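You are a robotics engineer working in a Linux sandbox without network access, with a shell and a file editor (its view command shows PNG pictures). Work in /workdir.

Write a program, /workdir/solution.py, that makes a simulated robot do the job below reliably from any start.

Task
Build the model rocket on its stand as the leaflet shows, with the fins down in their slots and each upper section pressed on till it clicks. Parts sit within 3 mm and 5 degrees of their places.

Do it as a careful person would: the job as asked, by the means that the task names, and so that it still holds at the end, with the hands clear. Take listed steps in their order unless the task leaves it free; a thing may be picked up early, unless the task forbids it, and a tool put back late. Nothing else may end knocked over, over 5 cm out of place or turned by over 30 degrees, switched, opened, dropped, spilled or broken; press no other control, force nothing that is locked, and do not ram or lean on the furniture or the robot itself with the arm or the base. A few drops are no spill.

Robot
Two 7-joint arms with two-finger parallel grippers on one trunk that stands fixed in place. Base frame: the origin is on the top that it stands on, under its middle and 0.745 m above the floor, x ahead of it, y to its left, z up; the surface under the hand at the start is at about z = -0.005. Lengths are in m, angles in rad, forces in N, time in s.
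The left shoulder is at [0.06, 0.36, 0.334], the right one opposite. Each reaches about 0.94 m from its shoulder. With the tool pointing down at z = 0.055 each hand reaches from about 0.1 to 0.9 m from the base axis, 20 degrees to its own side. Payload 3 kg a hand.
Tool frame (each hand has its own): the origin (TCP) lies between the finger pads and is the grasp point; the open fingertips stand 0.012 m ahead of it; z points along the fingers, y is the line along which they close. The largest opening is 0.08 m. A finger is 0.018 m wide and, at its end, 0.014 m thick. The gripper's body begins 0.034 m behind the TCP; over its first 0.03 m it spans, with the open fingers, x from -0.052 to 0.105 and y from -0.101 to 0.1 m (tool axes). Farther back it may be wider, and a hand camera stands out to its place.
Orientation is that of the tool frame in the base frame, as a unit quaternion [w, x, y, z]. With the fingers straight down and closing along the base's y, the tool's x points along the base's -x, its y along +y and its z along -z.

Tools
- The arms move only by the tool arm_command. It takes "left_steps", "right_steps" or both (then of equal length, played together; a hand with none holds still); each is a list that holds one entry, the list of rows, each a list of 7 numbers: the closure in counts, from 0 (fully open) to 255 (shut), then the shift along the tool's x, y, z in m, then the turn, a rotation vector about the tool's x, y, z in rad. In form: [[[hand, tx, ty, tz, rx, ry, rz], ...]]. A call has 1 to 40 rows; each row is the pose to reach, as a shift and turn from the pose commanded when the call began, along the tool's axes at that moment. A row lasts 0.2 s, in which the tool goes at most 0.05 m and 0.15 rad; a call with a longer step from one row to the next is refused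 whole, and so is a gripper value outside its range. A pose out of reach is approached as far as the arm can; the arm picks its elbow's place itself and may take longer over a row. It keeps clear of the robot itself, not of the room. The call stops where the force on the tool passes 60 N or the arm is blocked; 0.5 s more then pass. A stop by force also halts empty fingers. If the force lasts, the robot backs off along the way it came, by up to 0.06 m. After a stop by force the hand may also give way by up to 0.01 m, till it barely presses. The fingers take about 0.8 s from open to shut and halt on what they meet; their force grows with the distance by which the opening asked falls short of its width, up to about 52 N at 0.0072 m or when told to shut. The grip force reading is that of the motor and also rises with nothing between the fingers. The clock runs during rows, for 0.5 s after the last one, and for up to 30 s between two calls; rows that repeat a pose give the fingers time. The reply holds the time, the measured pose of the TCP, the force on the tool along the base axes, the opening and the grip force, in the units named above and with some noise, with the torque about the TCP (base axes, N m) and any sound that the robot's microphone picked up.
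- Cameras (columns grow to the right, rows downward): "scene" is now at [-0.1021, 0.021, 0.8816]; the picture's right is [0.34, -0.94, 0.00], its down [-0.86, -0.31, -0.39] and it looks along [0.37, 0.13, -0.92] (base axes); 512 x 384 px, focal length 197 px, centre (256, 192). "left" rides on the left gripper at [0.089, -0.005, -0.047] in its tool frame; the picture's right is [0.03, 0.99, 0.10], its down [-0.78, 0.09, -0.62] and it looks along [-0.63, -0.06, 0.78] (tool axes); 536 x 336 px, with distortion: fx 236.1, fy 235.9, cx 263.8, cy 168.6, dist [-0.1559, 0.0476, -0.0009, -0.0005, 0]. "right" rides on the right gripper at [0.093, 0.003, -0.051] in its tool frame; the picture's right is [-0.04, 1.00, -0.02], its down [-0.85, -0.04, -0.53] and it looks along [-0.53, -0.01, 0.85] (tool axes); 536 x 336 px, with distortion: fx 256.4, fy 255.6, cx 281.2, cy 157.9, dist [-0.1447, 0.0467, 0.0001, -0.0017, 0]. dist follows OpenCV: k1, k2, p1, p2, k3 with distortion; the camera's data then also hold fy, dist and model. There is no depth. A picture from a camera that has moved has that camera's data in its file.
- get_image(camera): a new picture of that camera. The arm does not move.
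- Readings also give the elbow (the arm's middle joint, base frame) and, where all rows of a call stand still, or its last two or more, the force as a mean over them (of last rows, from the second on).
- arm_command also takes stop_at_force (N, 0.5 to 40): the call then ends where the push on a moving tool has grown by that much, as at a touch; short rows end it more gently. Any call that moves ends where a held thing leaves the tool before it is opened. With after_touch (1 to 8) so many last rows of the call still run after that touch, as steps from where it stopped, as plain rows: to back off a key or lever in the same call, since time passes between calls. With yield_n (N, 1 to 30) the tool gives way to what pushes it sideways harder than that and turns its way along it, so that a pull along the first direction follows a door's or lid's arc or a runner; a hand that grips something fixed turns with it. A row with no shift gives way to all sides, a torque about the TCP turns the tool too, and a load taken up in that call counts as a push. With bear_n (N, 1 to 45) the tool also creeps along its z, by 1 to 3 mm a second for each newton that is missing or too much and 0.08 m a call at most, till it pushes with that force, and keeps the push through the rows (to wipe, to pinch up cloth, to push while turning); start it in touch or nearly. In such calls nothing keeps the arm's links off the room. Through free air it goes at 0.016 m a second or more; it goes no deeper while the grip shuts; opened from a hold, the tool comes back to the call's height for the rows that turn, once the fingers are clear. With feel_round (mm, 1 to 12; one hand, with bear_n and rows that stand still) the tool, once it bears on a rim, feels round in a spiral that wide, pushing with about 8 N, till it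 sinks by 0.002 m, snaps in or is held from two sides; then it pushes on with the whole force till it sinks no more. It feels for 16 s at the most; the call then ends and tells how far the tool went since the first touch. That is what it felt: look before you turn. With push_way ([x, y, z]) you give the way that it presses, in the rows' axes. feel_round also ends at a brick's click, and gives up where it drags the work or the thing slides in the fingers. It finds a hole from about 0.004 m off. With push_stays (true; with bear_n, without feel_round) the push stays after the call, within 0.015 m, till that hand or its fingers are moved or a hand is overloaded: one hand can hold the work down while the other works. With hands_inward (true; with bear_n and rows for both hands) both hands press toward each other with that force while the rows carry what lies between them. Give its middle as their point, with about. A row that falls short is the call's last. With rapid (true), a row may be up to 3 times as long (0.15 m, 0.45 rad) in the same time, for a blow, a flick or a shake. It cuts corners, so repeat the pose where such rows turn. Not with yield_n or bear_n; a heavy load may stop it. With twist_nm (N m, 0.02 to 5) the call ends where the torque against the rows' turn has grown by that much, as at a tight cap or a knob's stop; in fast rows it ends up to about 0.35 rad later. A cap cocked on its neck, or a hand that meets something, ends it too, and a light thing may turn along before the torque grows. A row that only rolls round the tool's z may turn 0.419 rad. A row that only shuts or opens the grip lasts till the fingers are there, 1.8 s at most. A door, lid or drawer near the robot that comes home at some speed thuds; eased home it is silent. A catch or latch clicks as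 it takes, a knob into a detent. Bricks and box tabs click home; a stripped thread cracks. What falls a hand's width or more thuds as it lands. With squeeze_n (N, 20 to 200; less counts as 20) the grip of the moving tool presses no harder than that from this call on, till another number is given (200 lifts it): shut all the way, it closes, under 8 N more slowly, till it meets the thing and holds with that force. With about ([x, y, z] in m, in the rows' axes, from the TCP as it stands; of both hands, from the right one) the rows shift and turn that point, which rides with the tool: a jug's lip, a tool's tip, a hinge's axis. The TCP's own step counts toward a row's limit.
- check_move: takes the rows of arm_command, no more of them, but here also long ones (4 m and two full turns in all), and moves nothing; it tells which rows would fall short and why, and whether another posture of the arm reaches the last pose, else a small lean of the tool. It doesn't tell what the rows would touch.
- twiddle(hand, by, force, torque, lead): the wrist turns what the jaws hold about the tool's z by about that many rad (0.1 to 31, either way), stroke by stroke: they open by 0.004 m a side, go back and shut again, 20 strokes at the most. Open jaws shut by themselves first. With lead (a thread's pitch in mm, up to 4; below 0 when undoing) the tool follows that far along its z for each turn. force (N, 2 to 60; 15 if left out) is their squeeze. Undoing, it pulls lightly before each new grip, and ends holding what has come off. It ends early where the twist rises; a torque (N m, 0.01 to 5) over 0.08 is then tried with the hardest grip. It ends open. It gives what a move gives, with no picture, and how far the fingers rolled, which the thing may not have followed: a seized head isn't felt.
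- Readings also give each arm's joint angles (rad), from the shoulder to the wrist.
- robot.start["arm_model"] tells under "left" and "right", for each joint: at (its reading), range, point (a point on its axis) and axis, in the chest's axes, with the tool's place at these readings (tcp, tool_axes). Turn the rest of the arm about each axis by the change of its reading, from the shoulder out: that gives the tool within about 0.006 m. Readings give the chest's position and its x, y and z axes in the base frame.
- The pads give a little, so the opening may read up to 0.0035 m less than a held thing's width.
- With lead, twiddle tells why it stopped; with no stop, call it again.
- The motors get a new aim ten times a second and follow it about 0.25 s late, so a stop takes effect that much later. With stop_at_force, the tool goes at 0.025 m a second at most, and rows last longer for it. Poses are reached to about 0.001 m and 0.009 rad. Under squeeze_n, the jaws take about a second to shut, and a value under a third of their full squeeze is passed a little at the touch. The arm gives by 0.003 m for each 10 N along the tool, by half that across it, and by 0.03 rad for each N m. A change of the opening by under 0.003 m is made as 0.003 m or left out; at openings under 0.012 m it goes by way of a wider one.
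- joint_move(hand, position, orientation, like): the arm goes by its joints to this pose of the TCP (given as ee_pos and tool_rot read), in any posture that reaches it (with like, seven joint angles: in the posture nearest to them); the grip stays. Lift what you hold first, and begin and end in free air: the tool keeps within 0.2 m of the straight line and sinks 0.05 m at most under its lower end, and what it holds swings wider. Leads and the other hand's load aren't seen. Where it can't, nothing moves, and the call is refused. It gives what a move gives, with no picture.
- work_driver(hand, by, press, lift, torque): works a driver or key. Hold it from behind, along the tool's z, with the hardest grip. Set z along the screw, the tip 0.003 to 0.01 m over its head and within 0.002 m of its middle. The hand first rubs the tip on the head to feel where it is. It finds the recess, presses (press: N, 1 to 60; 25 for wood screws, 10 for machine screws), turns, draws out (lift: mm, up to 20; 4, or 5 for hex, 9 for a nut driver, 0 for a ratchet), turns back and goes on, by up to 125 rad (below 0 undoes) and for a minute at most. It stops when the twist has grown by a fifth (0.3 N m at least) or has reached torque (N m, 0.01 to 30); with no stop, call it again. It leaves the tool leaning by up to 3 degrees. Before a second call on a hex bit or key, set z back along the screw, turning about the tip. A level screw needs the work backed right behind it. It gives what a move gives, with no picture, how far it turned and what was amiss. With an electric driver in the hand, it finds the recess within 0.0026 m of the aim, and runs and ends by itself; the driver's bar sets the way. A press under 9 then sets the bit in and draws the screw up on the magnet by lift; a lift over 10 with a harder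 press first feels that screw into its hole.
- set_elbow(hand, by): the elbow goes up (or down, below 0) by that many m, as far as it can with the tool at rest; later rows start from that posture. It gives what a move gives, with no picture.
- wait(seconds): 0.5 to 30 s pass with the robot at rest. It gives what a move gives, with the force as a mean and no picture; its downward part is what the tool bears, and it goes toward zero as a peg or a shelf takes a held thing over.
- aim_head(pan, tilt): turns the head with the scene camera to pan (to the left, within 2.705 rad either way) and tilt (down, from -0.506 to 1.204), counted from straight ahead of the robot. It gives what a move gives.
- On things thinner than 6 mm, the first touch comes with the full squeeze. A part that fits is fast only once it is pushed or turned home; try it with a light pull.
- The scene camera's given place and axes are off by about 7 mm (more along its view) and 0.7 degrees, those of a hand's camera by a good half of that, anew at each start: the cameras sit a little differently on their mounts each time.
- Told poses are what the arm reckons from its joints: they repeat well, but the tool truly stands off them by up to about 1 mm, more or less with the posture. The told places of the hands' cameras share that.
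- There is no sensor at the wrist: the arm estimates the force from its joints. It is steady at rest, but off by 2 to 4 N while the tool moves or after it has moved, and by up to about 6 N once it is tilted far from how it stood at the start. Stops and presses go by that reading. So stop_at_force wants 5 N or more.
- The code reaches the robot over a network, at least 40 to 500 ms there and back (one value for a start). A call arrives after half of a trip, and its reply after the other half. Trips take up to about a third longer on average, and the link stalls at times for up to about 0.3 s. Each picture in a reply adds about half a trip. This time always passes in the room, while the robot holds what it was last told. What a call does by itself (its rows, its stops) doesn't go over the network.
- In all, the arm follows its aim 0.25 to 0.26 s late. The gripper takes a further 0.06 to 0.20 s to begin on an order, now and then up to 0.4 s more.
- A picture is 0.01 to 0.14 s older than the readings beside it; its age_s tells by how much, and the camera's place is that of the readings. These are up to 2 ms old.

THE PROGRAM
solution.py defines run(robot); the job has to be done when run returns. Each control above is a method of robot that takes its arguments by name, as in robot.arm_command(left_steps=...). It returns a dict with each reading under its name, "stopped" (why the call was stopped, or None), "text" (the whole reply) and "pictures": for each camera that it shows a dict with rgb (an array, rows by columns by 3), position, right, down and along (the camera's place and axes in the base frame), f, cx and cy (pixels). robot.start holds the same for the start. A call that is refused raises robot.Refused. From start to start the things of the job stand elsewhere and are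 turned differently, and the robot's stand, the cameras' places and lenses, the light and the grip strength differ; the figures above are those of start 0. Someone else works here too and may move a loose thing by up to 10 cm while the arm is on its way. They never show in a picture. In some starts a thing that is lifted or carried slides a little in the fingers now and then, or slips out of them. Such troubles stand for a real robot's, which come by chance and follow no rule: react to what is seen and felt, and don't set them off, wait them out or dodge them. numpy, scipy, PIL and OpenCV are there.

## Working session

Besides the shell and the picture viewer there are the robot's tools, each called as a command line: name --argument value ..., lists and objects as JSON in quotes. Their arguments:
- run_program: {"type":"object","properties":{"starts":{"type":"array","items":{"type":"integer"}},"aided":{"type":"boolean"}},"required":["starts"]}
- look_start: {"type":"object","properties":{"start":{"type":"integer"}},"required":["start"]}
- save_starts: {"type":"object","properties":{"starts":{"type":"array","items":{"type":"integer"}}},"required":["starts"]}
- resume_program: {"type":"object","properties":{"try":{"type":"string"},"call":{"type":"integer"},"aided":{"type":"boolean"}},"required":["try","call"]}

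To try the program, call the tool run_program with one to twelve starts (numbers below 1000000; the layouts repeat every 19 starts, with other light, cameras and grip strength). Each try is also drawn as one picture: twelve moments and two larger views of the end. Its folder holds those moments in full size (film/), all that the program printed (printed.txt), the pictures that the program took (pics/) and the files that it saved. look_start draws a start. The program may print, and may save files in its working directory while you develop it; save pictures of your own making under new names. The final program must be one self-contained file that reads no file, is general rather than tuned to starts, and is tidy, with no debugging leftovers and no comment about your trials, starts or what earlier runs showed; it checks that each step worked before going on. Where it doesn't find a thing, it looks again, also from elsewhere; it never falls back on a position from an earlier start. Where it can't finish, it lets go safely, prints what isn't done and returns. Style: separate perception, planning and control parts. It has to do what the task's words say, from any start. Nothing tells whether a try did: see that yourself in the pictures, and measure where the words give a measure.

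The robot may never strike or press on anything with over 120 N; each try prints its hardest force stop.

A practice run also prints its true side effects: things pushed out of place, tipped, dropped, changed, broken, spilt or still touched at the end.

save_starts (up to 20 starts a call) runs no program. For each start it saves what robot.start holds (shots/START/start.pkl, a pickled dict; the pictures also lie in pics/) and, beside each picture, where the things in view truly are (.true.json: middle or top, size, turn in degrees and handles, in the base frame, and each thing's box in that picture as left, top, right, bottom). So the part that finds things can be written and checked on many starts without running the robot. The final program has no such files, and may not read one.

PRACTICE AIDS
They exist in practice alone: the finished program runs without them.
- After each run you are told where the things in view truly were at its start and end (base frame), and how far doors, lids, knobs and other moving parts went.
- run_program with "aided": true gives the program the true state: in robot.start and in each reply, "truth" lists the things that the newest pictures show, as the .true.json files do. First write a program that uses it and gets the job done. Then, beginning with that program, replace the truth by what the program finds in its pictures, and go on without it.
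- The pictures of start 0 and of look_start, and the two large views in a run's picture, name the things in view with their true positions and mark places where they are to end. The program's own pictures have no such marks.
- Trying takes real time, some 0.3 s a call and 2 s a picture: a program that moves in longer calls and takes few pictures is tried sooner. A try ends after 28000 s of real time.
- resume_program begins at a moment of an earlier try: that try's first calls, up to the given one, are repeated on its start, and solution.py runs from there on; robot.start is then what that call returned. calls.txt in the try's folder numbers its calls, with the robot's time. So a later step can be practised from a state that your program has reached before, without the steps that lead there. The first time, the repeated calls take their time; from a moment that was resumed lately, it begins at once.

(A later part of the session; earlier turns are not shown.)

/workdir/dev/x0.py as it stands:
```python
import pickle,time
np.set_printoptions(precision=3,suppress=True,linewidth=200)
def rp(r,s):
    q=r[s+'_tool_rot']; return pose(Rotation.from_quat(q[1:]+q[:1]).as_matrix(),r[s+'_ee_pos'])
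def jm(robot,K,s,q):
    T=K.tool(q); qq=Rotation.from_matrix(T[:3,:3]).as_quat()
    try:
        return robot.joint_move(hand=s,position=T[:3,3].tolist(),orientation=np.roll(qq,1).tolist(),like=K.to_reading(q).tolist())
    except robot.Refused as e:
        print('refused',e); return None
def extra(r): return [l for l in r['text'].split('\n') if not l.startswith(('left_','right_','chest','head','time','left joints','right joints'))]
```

```bash
cd /workdir && ls -la . src dev runs && wc -l src/*.py && cat dev/build.sh && cat src/00_head.py src/10_geometry.py src/20_shapes.py
```

```text
.:
total 96
drwxr-xr-x 10 agent agent  4096 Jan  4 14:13 .
drwxr-xr-x 22 root  root   4096 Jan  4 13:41 ..
drwxr-xr-x  2 agent agent  4096 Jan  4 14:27 dev
drwxr-xr-x  2 agent agent  4096 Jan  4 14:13 old
drwxr-xr-x  2 agent agent  4096 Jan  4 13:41 pics
drwxr-xr-x 24 agent agent  4096 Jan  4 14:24 runs
drwxr-xr-x 22 agent agent  4096 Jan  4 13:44 shots
-rw-r--r--  1 agent agent 54792 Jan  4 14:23 solution.py
drwxr-xr-x  2 agent agent  4096 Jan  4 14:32 src
drwxr-xr-x  3 agent agent  4096 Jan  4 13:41 start0
drwxr-xr-x  2 agent agent  4096 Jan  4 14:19 v

dev:
total 156
drwxr-xr-x  2 agent agent  4096 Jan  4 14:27 .
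drwxr-xr-x 10 agent agent  4096 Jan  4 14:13 ..
-rwxr-xr-x  1 agent agent   250 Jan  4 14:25 build.sh
-rw-r--r--  1 agent agent 22568 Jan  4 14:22 cal.pkl
-rw-r--r--  1 agent agent  9250 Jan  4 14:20 cal.py
-rw-r--r--  1 agent agent  4535 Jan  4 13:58 collect.py
-rw-r--r--  1 agent agent  3086 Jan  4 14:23 e1.py
-rw-r--r--  1 agent agent  4698 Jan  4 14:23 ex.py
-rw-r--r--  1 agent agent   575 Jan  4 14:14 fz.py
-rw-r--r--  1 agent agent 18357 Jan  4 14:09 k.py
-rw-r--r--  1 agent agent  2056 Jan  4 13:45 lib0.py
-rw-r--r--  1 agent agent  1557 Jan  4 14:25 load.py
-rw-r--r--  1 agent agent   566 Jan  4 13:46 mont.py
-rw-r--r--  1 agent agent  2317 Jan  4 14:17 mounts.pkl
-rw-r--r--  1 agent agent  1170 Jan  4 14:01 selfm.py
-rw-r--r--  1 agent agent   269 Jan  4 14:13 show.py
-rw-r--r--  1 agent agent   708 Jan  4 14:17 t1.py
-rw-r--r--  1 agent agent  1074 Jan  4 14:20 t2.py
-rw-r--r--  1 agent agent   613 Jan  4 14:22 t3.py
-rw-r--r--  1 agent agent   846 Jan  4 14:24 t4.py
-rw-r--r--  1 agent agent  1199 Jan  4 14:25 t5.py
-rw-r--r--  1 agent agent   686 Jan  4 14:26 t6.py
-rw-r--r--  1 agent agent   886 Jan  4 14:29 t7.py
-rw-r--r--  1 agent agent   678 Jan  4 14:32 t8.py
-rw-r--r--  1 agent agent   629 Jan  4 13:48 x0.py
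-rw-r--r--  1 agent agent   704 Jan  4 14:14 zoom.py

runs:
total 96
drwxr-xr-x 24 agent agent 4096 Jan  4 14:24 .
drwxr-xr-x 10 agent agent 4096 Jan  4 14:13 ..
drwxr-xr-x  4 agent agent 4096 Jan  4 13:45 002_start0
drwxr-xr-x  4 agent agent 4096 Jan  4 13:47 003_start2
drwxr-xr-x  4 agent agent 4096 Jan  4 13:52 004_start16
drwxr-xr-x  4 agent agent 4096 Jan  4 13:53 005_start16
drwxr-xr-x  4 agent agent 4096 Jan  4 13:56 006_start0
drwxr-xr-x  4 agent agent 4096 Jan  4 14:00 007_start0
drwxr-xr-x  4 agent agent 4096 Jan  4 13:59 007_start1
drwxr-xr-x  4 agent agent 4096 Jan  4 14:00 007_start6
drwxr-xr-x  4 agent agent 4096 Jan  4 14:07 008_start18
drwxr-xr-x  4 agent agent 4096 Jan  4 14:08 008_start37
drwxr-xr-x  4 agent agent 4096 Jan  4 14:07 008_start56
drwxr-xr-x  4 agent agent 4096 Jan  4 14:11 009_start10
drwxr-xr-x  4 agent agent 4096 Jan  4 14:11 009_start11
drwxr-xr-x  4 agent agent 4096 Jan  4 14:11 009_start13
drwxr-xr-x  4 agent agent 4096 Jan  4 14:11 009_start14
drwxr-xr-x  4 agent agent 4096 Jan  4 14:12 009_start16
drwxr-xr-x  4 agent agent 4096 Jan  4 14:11 009_start17
drwxr-xr-x  4 agent agent 4096 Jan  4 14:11 009_start2
drwxr-xr-x  4 agent agent 4096 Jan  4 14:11 009_start3
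drwxr-xr-x  4 agent agent 4096 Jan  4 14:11 009_start5
drwxr-xr-x  4 agent agent 4096 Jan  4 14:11 009_start8
drwxr-xr-x  4 agent agent 4096 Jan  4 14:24 010_start0

src:
total 92
drwxr-xr-x  2 agent agent  4096 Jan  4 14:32 .
drwxr-xr-x 10 agent agent  4096 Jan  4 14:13 ..
-rw-r--r--  1 agent agent   320 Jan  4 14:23 00_head.py
-rw-r--r--  1 agent agent  3038 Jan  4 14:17 10_geometry.py
-rw-r--r--  1 agent agent  6896 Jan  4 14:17 20_shapes.py
-rw-r--r--  1 agent agent  7148 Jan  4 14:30 21_models.py
-rw-r--r--  1 agent agent  8809 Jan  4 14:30 22_views.py
-rw-r--r--  1 agent agent  2616 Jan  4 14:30 23_calib.py
-rw-r--r--  1 agent agent  2693 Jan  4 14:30 24_fit.py
-rw-r--r--  1 agent agent 10866 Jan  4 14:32 25_find.py
-rw-r--r--  1 agent agent  1905 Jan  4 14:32 26_scene.py
-rw-r--r--  1 agent agent  4866 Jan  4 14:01 40_kin.py
-rw-r--r--  1 agent agent 10564 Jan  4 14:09 42_space.py
-rw-r--r--  1 agent agent  2624 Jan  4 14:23 60_arm.py
   14 src/00_head.py
  105 src/10_geometry.py
  141 src/20_shapes.py
  161 src/21_models.py
  168 src/22_views.py
   56 src/23_calib.py
   57 src/24_fit.py
  219 src/25_find.py
   42 src/26_scene.py
   96 src/40_kin.py
  219 src/42_space.py
   77 src/60_arm.py
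 1355 total
#!/bin/bash
# usage: dev/build.sh extra files...
cd /workdir
{ cat src/*.py; if [ $# -gt 0 ]; then cat dev/x0.py; echo; sed -n '/^def tile/,/imwrite/p' dev/load.py; cat "$@"; fi; } > solution.py
python3 -c "exec(open('/workdir/solution.py').read())"
"""Builds the model rocket on its stand."""

import dataclasses
import functools
import itertools

import cv2
import numpy as np
from scipy import ndimage
from scipy.optimize import least_squares
from scipy.spatial import ConvexHull
from scipy.spatial.distance import cdist
from scipy.spatial.transform import Rotation

# ======================================================================================
# Geometry helpers. A pose is a 4 x 4 matrix; most helpers also take stacks of poses.
# ======================================================================================

UP = np.array([0.0, 0.0, 1.0])
SIDES = ("left", "right")
THIRD = 2 * np.pi / 3


def other(side):
    return "right" if side == "left" else "left"


def unit(v):
    v = np.asarray(v, float)
    return v / np.maximum(np.linalg.norm(v, axis=-1, keepdims=True), 1e-12)


def norm(v):
    return np.linalg.norm(v, axis=-1)


def wrap(angle, period=2 * np.pi):
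    return (angle + period / 2) % period - period / 2


def pose(rotation=None, position=(0, 0, 0)):
    T = np.eye(4)
    if rotation is not None:
        T[:3, :3] = rotation
    T[:3, 3] = position
    return T


def shift(*offset):
    return pose(None, offset[0] if len(offset) == 1 else offset)


def turn(axis, angle):
    """Turn about the axis 'x', 'y' or 'z'; an array of angles gives a stack."""
    angle = np.asarray(angle, float)
    i, j = {"x": (1, 2), "y": (2, 0), "z": (0, 1)}[axis]
    T = np.zeros(angle.shape + (4, 4))
    T[...] = np.eye(4)
    T[..., i, i] = T[..., j, j] = np.cos(angle)
    T[..., j, i] = np.sin(angle)
    T[..., i, j] = -T[..., j, i]
    return T


def inv(T):
    out = np.zeros_like(T)
    out[..., :3, :3] = np.swapaxes(T[..., :3, :3], -1, -2)
    out[..., :3, 3] = -(out[..., :3, :3] @ T[..., :3, 3:])[..., 0]
    out[..., 3, 3] = 1
    return out


def apply(T, points):
    return np.asarray(points, float) @ T[:3, :3].T + T[:3, 3]


def from_step(step):
    """Pose of a shift (first three numbers) and a rotation vector (last three)."""
    return pose(cv2.Rodrigues(np.asarray(step[3:6], float))[0], step[:3])


def to_step(T):
    return np.r_[T[:3, 3], Rotation.from_matrix(T[:3, :3]).as_rotvec()]


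def between(A, B, step, angle):
    """Poses on the straight way from A to B, at most that far apart; B is the last."""
    way = to_step(inv(A) @ B)
    count = max(1, int(np.ceil(max(norm(way[:3]) / step, norm(way[3:]) / angle))))
    return [A @ from_step(way * (i + 1) / count) for i in range(count)]


def frame(z, x_hint, position=(0, 0, 0)):
    """Pose with that z axis whose x axis lies nearest to the hint."""
    z = unit(z)
    y = np.cross(z, x_hint)
    y = unit(y if norm(y) > 1e-6 else np.cross(z, np.roll(x_hint, 1)))
    return pose(np.stack([np.cross(y, z), y, z], 1), position)


def heading(angle):
    return np.array([np.cos(angle), np.sin(angle), 0.0])


def bearing(v):
    return np.arctan2(v[1], v[0])


def angle_between(a, b):
    return np.arccos(np.clip(np.sum(unit(a) * unit(b), -1), -1, 1))


def lattice(reach, step):
    """Offsets on a grid that reaches so far along x, y and z, the smallest first."""
    axes = [np.arange(-round(r / step), round(r / step) + 1) * step for r in reach]
    offsets = np.stack(np.meshgrid(*axes, indexing="ij"), -1).reshape(-1, 3)
    return offsets[np.argsort(norm(offsets), kind="stable")]


# ======================================================================================
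# PERCEPTION: shapes. A shape gives points on its edges and tells what it hides.
# ======================================================================================

MM = 0.001


def along_lines(lines, spacing):
    """Points and directions along straight lines, keeping off their ends."""
    points, ways = [np.zeros((0, 3))], [np.zeros((0, 3))]
    for a, b in np.asarray(lines, float):
        count = max(1, int(norm(b - a) / spacing + 0.37))
        points.append(a + (b - a) * ((np.arange(count) + 1) / (count + 1))[:, None])
        ways.append(np.tile(unit(b - a), (count, 1)))
    return np.vstack(points), np.vstack(ways)


def loop_lines(corners):
    return list(zip(corners, np.roll(corners, -1, 0)))


def prism(outline, axis, low, high):
    """The two end faces of a convex outline drawn out along an axis."""
    return [np.insert(np.array(outline, float), axis, level, 1) for level in (low, high)]


def box(xs, ys, zs):
    return prism([(xs[0], ys[0]), (xs[1], ys[0]), (xs[1], ys[1]), (xs[0], ys[1])], 2, *zs)


class Blocks:
    """A shape made of convex prisms."""

    def __init__(self, prisms, spacing, lines=None):
        self.prisms = prisms
        self.corners = np.array([corner for faces in prisms for corner in np.vstack(faces)])
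        self.planes = [np.unique(ConvexHull(np.vstack(faces)).equations.round(9), axis=0)
                       for faces in prisms]
        if lines is None:
            lines = [line for a, b in prisms for line in loop_lines(a) + loop_lines(b) + list(zip(a, b))]
        self.points, self.ways = along_lines(lines, spacing)

    def edges(self, eye):
        return self.points, self.ways, np.ones(len(self.points), bool)

    def hides(self, points, eye, grown):
        """Whether the shape, grown by that much, lies between each point and the eye."""
        hidden = np.zeros(len(points), bool)
        for planes in self.planes:
            start = points @ planes[:, :3].T + planes[:, 3] - grown
            rate = (eye - points) @ planes[:, :3].T + 1e-12
            cross = -start / rate
            hidden |= np.where(rate < 0, cross, 0).max(1) < np.where(rate > 0, cross, 1).min(1)
        return hidden


class Turned:
    """A shape turned round its z axis. The side and the rings are (radius, height) pairs."""

    def __init__(self, side, rings, bore=(0.0, 0.0), spacing=1.5 * MM):
        self.side, self.bore = np.array(side, float), bore
        self.radius, self.height = self.side.max(0)
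        round_about = np.arange(24) * np.pi / 12
        self.corners = np.vstack([self.ring(r, z, round_about)[0] for r, z in side])
        parts = [self.ring(r, z, np.linspace(0, 2 * np.pi, min(120, int(2 * np.pi * r / spacing)), False))
                 for r, z in rings]
        self.points, self.ways = (np.vstack(column) for column in zip(*parts))
        flank = [((r, 0, z), (r2, 0, z2)) for (r, z), (r2, z2) in zip(side, side[1:]) if z2 - z > 0.5 * MM]
        self.flank = along_lines(flank, spacing)

    @staticmethod
    def ring(radius, height, angles):
        c, s = np.cos(angles), np.sin(angles)
        return np.c_[radius * c, radius * s, np.full(len(c), height)], np.c_[-s, c, 0 * c]

    def edges(self, eye):
        (r, _, z), (dr, _, dz) = self.flank[0].T, self.flank[1].T
        cosine = (r + dr / dz * (eye[2] - z)) / max(norm(eye[:2]), 1e-9)
        points, ways, valid = [self.points], [self.ways], [np.ones(len(self.points), bool)]
        for sign in (1, -1):
            angle = bearing(eye) + sign * np.arccos(np.clip(cosine, -1, 1))
            points.append(np.c_[r * np.cos(angle), r * np.sin(angle), z])
            ways.append(np.c_[dr * np.cos(angle), dr * np.sin(angle), dz])
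            valid.append(abs(cosine) < 0.95)
        return np.vstack(points), np.vstack(ways), np.concatenate(valid)

    def radius_at(self, z):
        return np.interp(z, self.side[:, 1], self.side[:, 0])

    def contains(self, points, grown):
        r, z = norm(points[..., :2]), points[..., 2]
        inside = (z > -grown) & (z < self.height + grown) & (r < self.radius_at(z - grown) + grown)
        return inside & ((r > self.bore[0] - grown) | (z > self.bore[1] - grown))

    def hides(self, points, eye, grown):
        rays = unit(eye - points)
        offset = points - UP * self.height / 2
        nearest = -np.sum(offset * rays, 1)
        size = np.hypot(self.radius, self.height / 2) + abs(grown)
        half = np.sqrt(np.maximum(size ** 2 - norm(offset) ** 2 + nearest ** 2, 0))
        first, last = np.maximum(nearest - half, 0), np.minimum(nearest + half, norm(eye - points))
        near = last > first
        steps = first[near, None] + (last - first)[near, None] * np.linspace(0.02, 1, 50) ** 1.4
        hidden = np.zeros(len(points), bool)
        hidden[near] = self.contains(points[near, None] + rays[near, None] * steps[..., None], grown).any(1)
        return hidden


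class SlottedCan(Turned):
    """The fin can: three T-slots run down from its top, the first along its x axis."""

    def __init__(self, radius, shoulder, spigot, height, bore, back, lip, pocket, neck, floor):
        side = [(radius, 0), (radius, shoulder), (spigot, shoulder + 1e-6), (spigot, height)]
        super().__init__(side, side + [(bore, height)], (bore, 1.0), 1.2 * MM)
        self.back, self.lip, self.pocket, self.neck, self.floor = back, lip, pocket, neck, floor
        whole = ~self.in_slot(self.points, -0.7 * MM)
        mouth, rim = np.sqrt(spigot ** 2 - neck ** 2), np.sqrt(radius ** 2 - neck ** 2)
        top = [(mouth, neck), (lip, neck), (lip, pocket), (back, pocket)]
        top = [(x, y, height) for x, y in top + [(x, -y) for x, y in top[::-1]]]
        down = [line for y in (neck, -neck) for line in (
            ((mouth, y, height), (mouth, y, shoulder)), ((mouth, y, shoulder), (rim, y, shoulder)),
            ((rim, y, shoulder), (rim, y, floor)))]
        points, ways = (np.vstack(column) for column in zip(
            along_lines(list(zip(top, top[1:])), 0.9 * MM), along_lines(down, 2 * MM)))
        thirds = turn("z", np.arange(3) * THIRD)
        self.points = np.vstack([self.points[whole]] + [apply(T, points) for T in thirds])
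        self.ways = np.vstack([self.ways[whole]] + [apply(T, ways) for T in thirds])

    def in_slot(self, points, grown):
        angle = wrap(np.arctan2(points[..., 1], points[..., 0]), THIRD)
        r = norm(points[..., :2])
        x, y = r * np.cos(angle), abs(r * np.sin(angle))
        width = np.where(x < self.lip - grown, self.pocket, self.neck) - grown
        return (x > self.back + grown) & (y < width) & (points[..., 2] > self.floor)

    def contains(self, points, grown):
        inside = super().contains(points, grown)
        inside[inside] = ~self.in_slot(points[inside], grown)
        return inside
```

```bash
cd /workdir && cat src/21_models.py src/22_views.py
```

```text
# ======================================================================================
# PERCEPTION: the things of the job, in mm at their nominal size
# ======================================================================================

def mm(values):
    return np.array(values, float) * MM


def finger_shape(opening):
    outlines = ([(0, 12), (14, 12), (15, -6), (0, -6)],
                [(8, -6), (17, -6), (27, -24), (27, -36), (17, -36), (15, -20)])
    return Blocks([prism((mm(outline) + [opening / 2, 0]) * [sign, 1], 0, -9.5 * MM, 9.5 * MM)
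                   for outline in outlines for sign in (1, -1)], 1.0, [])


def pad_lines(opening):
    """The sharp borders of the finger pads that the hand's own camera sees."""
    lines = mm([((9, 9.3, -5.5), (9, 9.27, 7)), ((8, 7.8, -6), (-8, 7.8, -6)),
                ((7, 1, 11.15), (7, 7, 11.15)), ((-9, 1, -5.25), (-9, 7, -5.25))]) + [0, opening / 2, 0]
    return Blocks([], 0.6 * MM, np.vstack([lines, lines * [1, -1, 1]]))


def fin_shape():
    """A fin: the back of its bead lies along z, its lower edge along x."""
    plate = [(4.2, 0), (50.7, 0), (50.7, 15.8), (12.6, 40), (4.2, 40)]
    lines = [((0, -3.9, 40), (0, 3.9, 40))] + [((50.7, -2, z), (50.7, 2, z)) for z in (0, 15.8)]
    for t, b in ((2.07, 3.9), (-2.07, -3.9)):
        chain = [(x, t, z) for x, z in plate] + [(4.2, b, 40), (0, b, 40), (0, b, 1)]
        lines += list(zip(chain, chain[1:])) + [((4.2, b, 1), (4.2, b, 40))]
    bead = box(*mm([(0, 4.2), (-3.9, 3.9), (0, 40)]))
    return Blocks([bead, prism(mm(plate + [(1, 40), (1, 0)]), 1, *mm([-2.07, 2.07]))], 1.2 * MM, mm(lines))


def turned(side, rings, bore=(0, 0)):
    return Turned(mm(side), mm(rings), mm(bore))


def lying(height, tilt):
    return shift(0, 0, height * MM) @ turn("y", np.radians(tilt))


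def holder_shape():
    """The fin holder: a bar along x, cut by three slots."""
    blocks = [box(*mm([ends, (-17, 17), (0, 17.4)]))
              for ends in ((-70, -52.4), (-47.6, -2.4), (2.4, 47.6), (52.4, 70))]
    return Blocks([box(*mm([(-70, 70), (-17, 17), (0, 17.4)]))], 3 * MM,
                  [line for _, top in blocks for line in loop_lines(top)])


def easel_shape():
    """A leaflet: a board that leans back over its base plate, the front edge on -y."""
    board = [(-210, -96, 2), (210, -96, 2), (210, 57, 265), (-210, 57, 265)]
    plate = [(210, -96, 2), (210, 96, 2), (-210, 96, 2), (-210, -96, 2)]
    prisms = [prism(mm([(-96, 2), (-92, 0), (60, 263), (57, 265)]), 0, -0.21, 0.21),
              prism(mm([(-92, 0), (94, 0), (22, 195)]), 0, -0.15, 0.15),
              box((-0.21, 0.21), (-0.096, 0.096), (0, 0.002))]
    return Blocks(prisms, 12 * MM, mm(loop_lines(board) + loop_lines(plate)[:3]))


@dataclasses.dataclass(eq=False)
class Kind:
    """A kind of thing.

    clarity is the share of its edges that show from afar. It has its colour at the spots; those
    of a turned shape turn to face the camera. girth bounds the radius of the coloured patch round
    the first spot. rests are the poses in which it can lie on a table, the usual one first."""

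    name: str
    shape: object
    clarity: float = 1.0
    colour: str = None
    spots: np.ndarray = None
    girth: tuple = None
    rests: tuple = (np.eye(4),)


def on_axis(*heights):
    return mm([(0, 0, z) for z in heights])


STAND = Kind("stand", turned(
    [(60.2, 0), (60.2, 14.9), (12.8, 14.91), (12.8, 30.9), (6.9, 30.91), (6.9, 70.1), (5.6, 71.9)],
    [(60.2, 2.2), (60.2, 14.9), (12.8, 15.8), (13, 30.9), (6.9, 30.9), (6.9, 70.1), (5.6, 71.9)]), 0.6)
CAN = Kind("fin can", SlottedCan(*mm([21, 46.8, 18, 58.9, 7.2, 11.1, 16, 4.25, 2.4, 6])),
           0.52, "black", mm([(0, 0, 20), (20, 0, 10), (20, 0, 30), (0, 0, 58)]), (4, 32),
           (np.eye(4), lying(21, 90)))
FIN = Kind("fin", fin_shape(), 0.6, "red",
           mm([(17, 0, 17), (3, 0, 35), (3, 0, 20), (15, 0, 30), (40, 0, 15)]),
           (5, 22), tuple(shift(0, 0, 3.9 * MM) @ turn("y", 0.04) @ turn("x", side * np.pi / 2)
                          for side in (1, -1)))
TUBE = Kind("body tube", turned(
    [(21.15, 0), (21.15, 85), (16.4, 85.01), (16.4, 96.8)],
    [(21.15, z) for z in (0, 58.2, 67.9, 71.2, 74, 85)] + [(18.5, 0), (16.4, 85), (16.4, 96.8)], (18.4, 14)),
    0.58, "red", mm([(21, 0, 63), (18, 10, 63), (18, -10, 63)]), (1.5, 11), (lying(21, 90), np.eye(4)))
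BAY = Kind("payload bay", turned(
    [(21, 0), (21, 22.2), (16, 42.3), (16, 50), (13, 50.01), (13, 59.8)],
    [(21, 0), (16.8, 0), (16, 50), (13, 50), (13, 59.8)], (16.8, 14)),
    0.55, "blue", on_axis(22, 5, 35, 45, 55), (10, 30), (lying(24, 100), lying(21, 90), np.eye(4)))
CONE = Kind("nose cone", turned(
    [(15.95, 0), (15.95, 19), (15.4, 27), (13.7, 38), (11.5, 48), (8.5, 57), (5.3, 62.5), (2, 65.5)],
    [(15.95, 0)], (13.4, 12)),
    0.82, "red", on_axis(20, 4, 32, 45, 57), (9, 24), (lying(16.3, 94), np.eye(4)))
HOLDER = Kind("fin holder", holder_shape(), 0.6, "wood",
              mm([(25, 0, 16)] + [(x, y, 16) for x in (-63, -25, 25, 63) for y in (-9, 9)]), (7, 28))
LEAFLET = Kind("leaflet", easel_shape(), 0.6, "paper",
               mm([(x, -96 + 154 * t, 265 * t) for x in range(-195, 200, 78) for t in (.07, .35, .65, .93)]))


@dataclasses.dataclass(eq=False)
class Thing:
    """A thing of some kind at a pose; size is its ratio to the nominal size."""

    kind: Kind
    pose: np.ndarray
    size: float = 1.0

    def scaled(self):
        return self.pose @ np.diag([self.size] * 3 + [1])

    @property
    def corners(self):
        return apply(self.scaled, self.kind.shape.corners)

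    def middle(self):
        corners = self.kind.shape.corners
        return apply(self.scaled, (corners.min(0) + corners.max(0)) / 2)

    def reach(self):
        """The radius of a ball round the middle that holds the thing."""
        return norm(np.ptp(self.kind.shape.corners, axis=0)) * self.size / 2

    def local(self, points):
        """The points in the frame of the thing's nominal shape."""
        return apply(inv(self.pose), points) / self.size

    def at(self, T):
        return Thing(self.kind, T, self.size)

    def place(self, *nominal_mm):
        """The pose of a point of the thing, given in mm at the nominal size."""
        return self.pose @ shift(mm(nominal_mm) * self.size)


@functools.lru_cache(maxsize=None)
def fingers(opening_mm):
    return Kind("fingers", finger_shape(opening_mm * MM))


def trunk(shoulders):
    """The robot's mast and the feet of its arms, as things that hide the table."""
    foot = Kind("robot", Blocks([box((-.16, .1), (-.097, .097), (-.01, 0)),
                                 box((-.13, .06), (-.06, .06), (0, .14)),
                                 box((-.05, .05), (-.05, .05), (0, .39))], 1.0, []))
    mast = Kind("robot", Blocks([box((-.045, .045), (-.045, .045), (-.01, .05)),
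                                 prism([(-.03, .1), (.02, .1), (-.14, .85), (-.19, .85)], 1, -.02, .02)], 1.0, []))
    return [Thing(mast, np.eye(4))] + [Thing(foot, shift(x, y, 0)) for x, y, _ in shoulders]


# ======================================================================================
# PERCEPTION: pictures, and the edges of a shape in them
# ======================================================================================

def told_pose(picture):
    """A picture's camera pose as the robot tells it: x right, y down, z ahead."""
    u, _, vt = np.linalg.svd(np.stack([picture[k] for k in ("right", "down", "along")], 1))
    return pose(u @ vt, picture["position"])


def pick(image, pixels):
    """The image's values at (column, row) positions of any array shape."""
    flat = pixels.reshape(-1, 2).astype(np.float32)
    grid = np.zeros((len(flat) // 512 + 1, 512, 2), np.float32)
    grid.reshape(-1, 2)[:len(flat)] = flat
    values = cv2.remap(image, grid, None, cv2.INTER_LINEAR, borderMode=cv2.BORDER_REPLICATE)
    return values.reshape((-1,) + image.shape[2:])[:len(flat)].reshape(pixels.shape[:-1] + image.shape[2:])


class View:
    """A picture with its camera. A hand camera's view also knows its tool and fingers."""

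    # Brightness and two colour differences; colour counts more, as shadows have none.
    CHANNELS = np.array([[0.33, 0.34, 0.33], [0.9, -0.9, 0], [-0.4, -0.4, 0.8]], np.float32)

    def __init__(self, picture, side=None, tool=None, opening=0.0):
        self.picture, self.rgb = picture, np.ascontiguousarray(picture["rgb"])
        self.size = np.array(self.rgb.shape[1::-1])
        self.focal = np.array([picture["f"], picture.get("fy", picture["f"])], float)
        self.centre = np.array([picture["cx"], picture["cy"]], float) - 0.5
        self.dist = np.array(picture.get("dist", np.zeros(5)), float)
        self.side, self.tool, self.opening = side, tool, opening
        self.told = told_pose(picture)
        self.place(self.told)
        self.smooth = cv2.GaussianBlur(self.rgb.astype(np.float32), (0, 0), 0.7)
        self.tones = self.smooth @ self.CHANNELS.T
        self.screens = [] if tool is None else [Thing(fingers(round(opening / MM)), tool)]

    def grain(self):
        """Each pixel's edge direction as a vector of the doubled angle, up to 1 long."""
        gx, gy = (cv2.Sobel(self.tones, cv2.CV_32F, i, 1 - i) / 8 for i in (1, 0))
        xx, yy, xy = (gx * gx).sum(2), (gy * gy).sum(2), (gx * gy).sum(2)
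        field = np.dstack([xx - yy, 2 * xy]) / (xx + yy + 16)[..., None]
        return np.pad(cv2.GaussianBlur(field, (0, 0), 0.7)[1:-1, 1:-1], ((1, 1), (1, 1), (0, 0)))

    def colours(self):
        """A mask for each colour name, judged against the grey of the table."""
        top = self.smooth.max(2)
        plain = (self.smooth.min(2) > 0.7 * top) & (top > 60) & (top < 240)
        grey = np.median(self.smooth[plain][::7], 0) if plain.any() else np.float32(128)
        hue, purity, light = cv2.split(cv2.cvtColor(self.smooth / grey, cv2.COLOR_RGB2HSV))
        masks = {"red": ((hue < 22) | (hue > 338)) & (purity > 0.28) & (light > 0.2),
                 "wood": (hue > 22) & (hue < 90) & (purity > 0.13) & (light > 0.4),
                 "blue": (hue > 195) & (hue < 245) & (purity > 0.22) & (light > 0.2),
                 "black": light < 0.5,
                 "paper": (purity < 0.2) & (light > 1.1),
                 "any": (purity > 0.35) & (light > 0.4)}
        return {name: mask.astype(np.float32) for name, mask in masks.items()}

    def place(self, T):
        self.pose, self.to_camera, self.eye = T, inv(T), T[:3, 3]

    def pixels(self, local):
        """Where points given in the camera's frame show."""
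        k1, k2, p1, p2, k3 = self.dist.tolist()
        depth = np.maximum(local[..., 2], 1e-4)
        x, y = local[..., 0] / depth, local[..., 1] / depth
        r2 = np.minimum(x * x + y * y, 4.0)
        radial = 1 + r2 * (k1 + r2 * (k2 + r2 * k3))
        bent = [x * radial + 2 * p1 * x * y + p2 * (r2 + 2 * x * x),
                y * radial + p1 * (r2 + 2 * y * y) + 2 * p2 * x * y]
        return np.stack(bent, -1) * self.focal + self.centre

    def project(self, points):
        return self.pixels(apply(self.to_camera, points))

    def frames(self, points, border=3):
        """Whether the points lie inside the picture."""
        local = apply(self.to_camera, points)
        pixels = self.pixels(local)
        ahead = local[..., 2] > 0.6 * norm(local[..., :2])
        return ahead & (pixels > border).all(-1) & (pixels < self.size - 1 - border).all(-1)

    def shows(self, points, others=()):
        """Whether the points lie in the picture, hidden by no finger and by none of the things."""
        shown = self.frames(points)
        rays = unit(points - self.eye)
        for thing in self.screens + list(others):
            way = thing.middle - self.eye
            near = shown & (way @ way - (rays @ way) ** 2 < (thing.reach + 0.003) ** 2)
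            if near.any():
                shown[near] = ~thing.kind.shape.hides(thing.local(points[near]), thing.local(self.eye), 2 * MM)
        return shown

    def local_rays(self, pixels):
        seen = ((np.asarray(pixels, float) - self.centre) / self.focal).reshape(-1, 1, 2)
        steps = (cv2.TERM_CRITERIA_COUNT, 30, 0)
        flat = cv2.undistortPointsIter(seen, np.eye(3), self.dist, None, None, steps)[:, 0]
        return unit(np.c_[flat, np.ones(len(flat))])

    def on_level(self, pixels, z):
        """Where the rays through the pixels meet a level; far away if they do not."""
        rays = self.local_rays(pixels) @ self.pose[:3, :3].T
        return self.eye + rays * ((z - self.eye[2]) / np.minimum(rays[:, 2:], -1e-3))


class Trace:
    """The edge points of a thing that a view shows, and the picture's edges near them."""

    def __init__(self, view, thing, others=(), most=1000):
        self.view, shape, T = view, thing.kind.shape, thing.scaled
        eye = thing.local(view.eye)
        points, ways, shown = shape.edges(eye)
        shown &= np.arange(len(points)) % (len(points) // most + 1) == 0
        shown &= abs(np.sum(ways * unit(eye - points), 1)) < 0.97
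        shown[shown] = view.shows(apply(T, points[shown]), others)
        shown[shown] = ~shape.hides(points[shown], eye, -0.15 * MM)
        self.points = points[shown]
        self.local = apply(view.to_camera @ T, self.points)
        self.pixels = view.pixels(self.local)
        way = unit(view.project(apply(T, self.points + 1e-4 * ways[shown])) - self.pixels)
        self.normals = way[:, ::-1] * [1, -1]

    def support(self, offsets):
        """How well the picture's edges run along the points, for each shift in the base frame."""
        nx, ny = self.normals.T
        local = self.local + (offsets @ self.view.pose[:3, :3])[:, None]
        grain = pick(self.view.grain, self.view.pixels(local.astype(np.float32)))
        return grain.reshape(len(offsets), -1) @ np.c_[nx * nx - ny * ny, 2 * nx * ny].ravel() / len(nx)

    def match(self, reach):
        """Takes the best edge within that many pixels across each point."""
        steps = np.arange(-reach - 1, reach + 1.01, 0.5)
        sideways = self.normals[:, None, None, ::-1] * [1, -1] * np.array([-1.2, 0, 1.2])[:, None]
        grid = self.pixels[:, None, None] + self.normals[:, None, None] * steps[:, None, None] + sideways
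        profile = pick(self.view.tones, grid).mean(2)
        slope = norm(profile[:, 2:] - profile[:, :-2])
        left, middle, right = slope[:, :-2], slope[:, 1:-1], slope[:, 2:]
        merit = ((middle >= left) & (middle > right)) * middle / (middle + 12)
        best = (merit * np.exp(-(steps[2:-2] / reach) ** 2)).argmax(1)
        rows = np.arange(len(best))
        a, b, c = left[rows, best], middle[rows, best], right[rows, best]
        offset = steps[2:-2][best] + np.clip(0.25 * (c - a) / np.maximum(2 * b - a - c, 1e-6), -.25, .25)
        self.found = self.pixels + self.normals * offset[:, None]
        self.weights = np.clip((b - 2) / 6, 0, 1) * (merit[rows, best] > 0)
        return self

    def misses(self, to_camera):
        """Distances in pixels from the matched edges, for a pose in the camera's frame."""
        return np.sum((self.view.pixels(apply(to_camera, self.points)) - self.found) * self.normals, 1)


def robust_solve(misses, weights, x, width, noise=1.0, rounds=4):
    """Minimises the misses, with little regard for those beyond width, plus |x| squared.

    Returns the solution and its covariance."""
    base, start = misses(x), x
    J = np.stack([(misses(x + step) - base) / 1e-3 for step in np.eye(len(x)) * 1e-3], 1)
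    for _ in range(rounds):
        miss = base + J @ (x - start)
        w = weights / (1 + (miss / width) ** 2) ** 2 / noise ** 2
        H = J.T @ (J * w[:, None]) + np.eye(len(x))
        x = x - np.linalg.solve(H, J.T @ (w * miss) + x)
    return x, np.linalg.inv(H)
```

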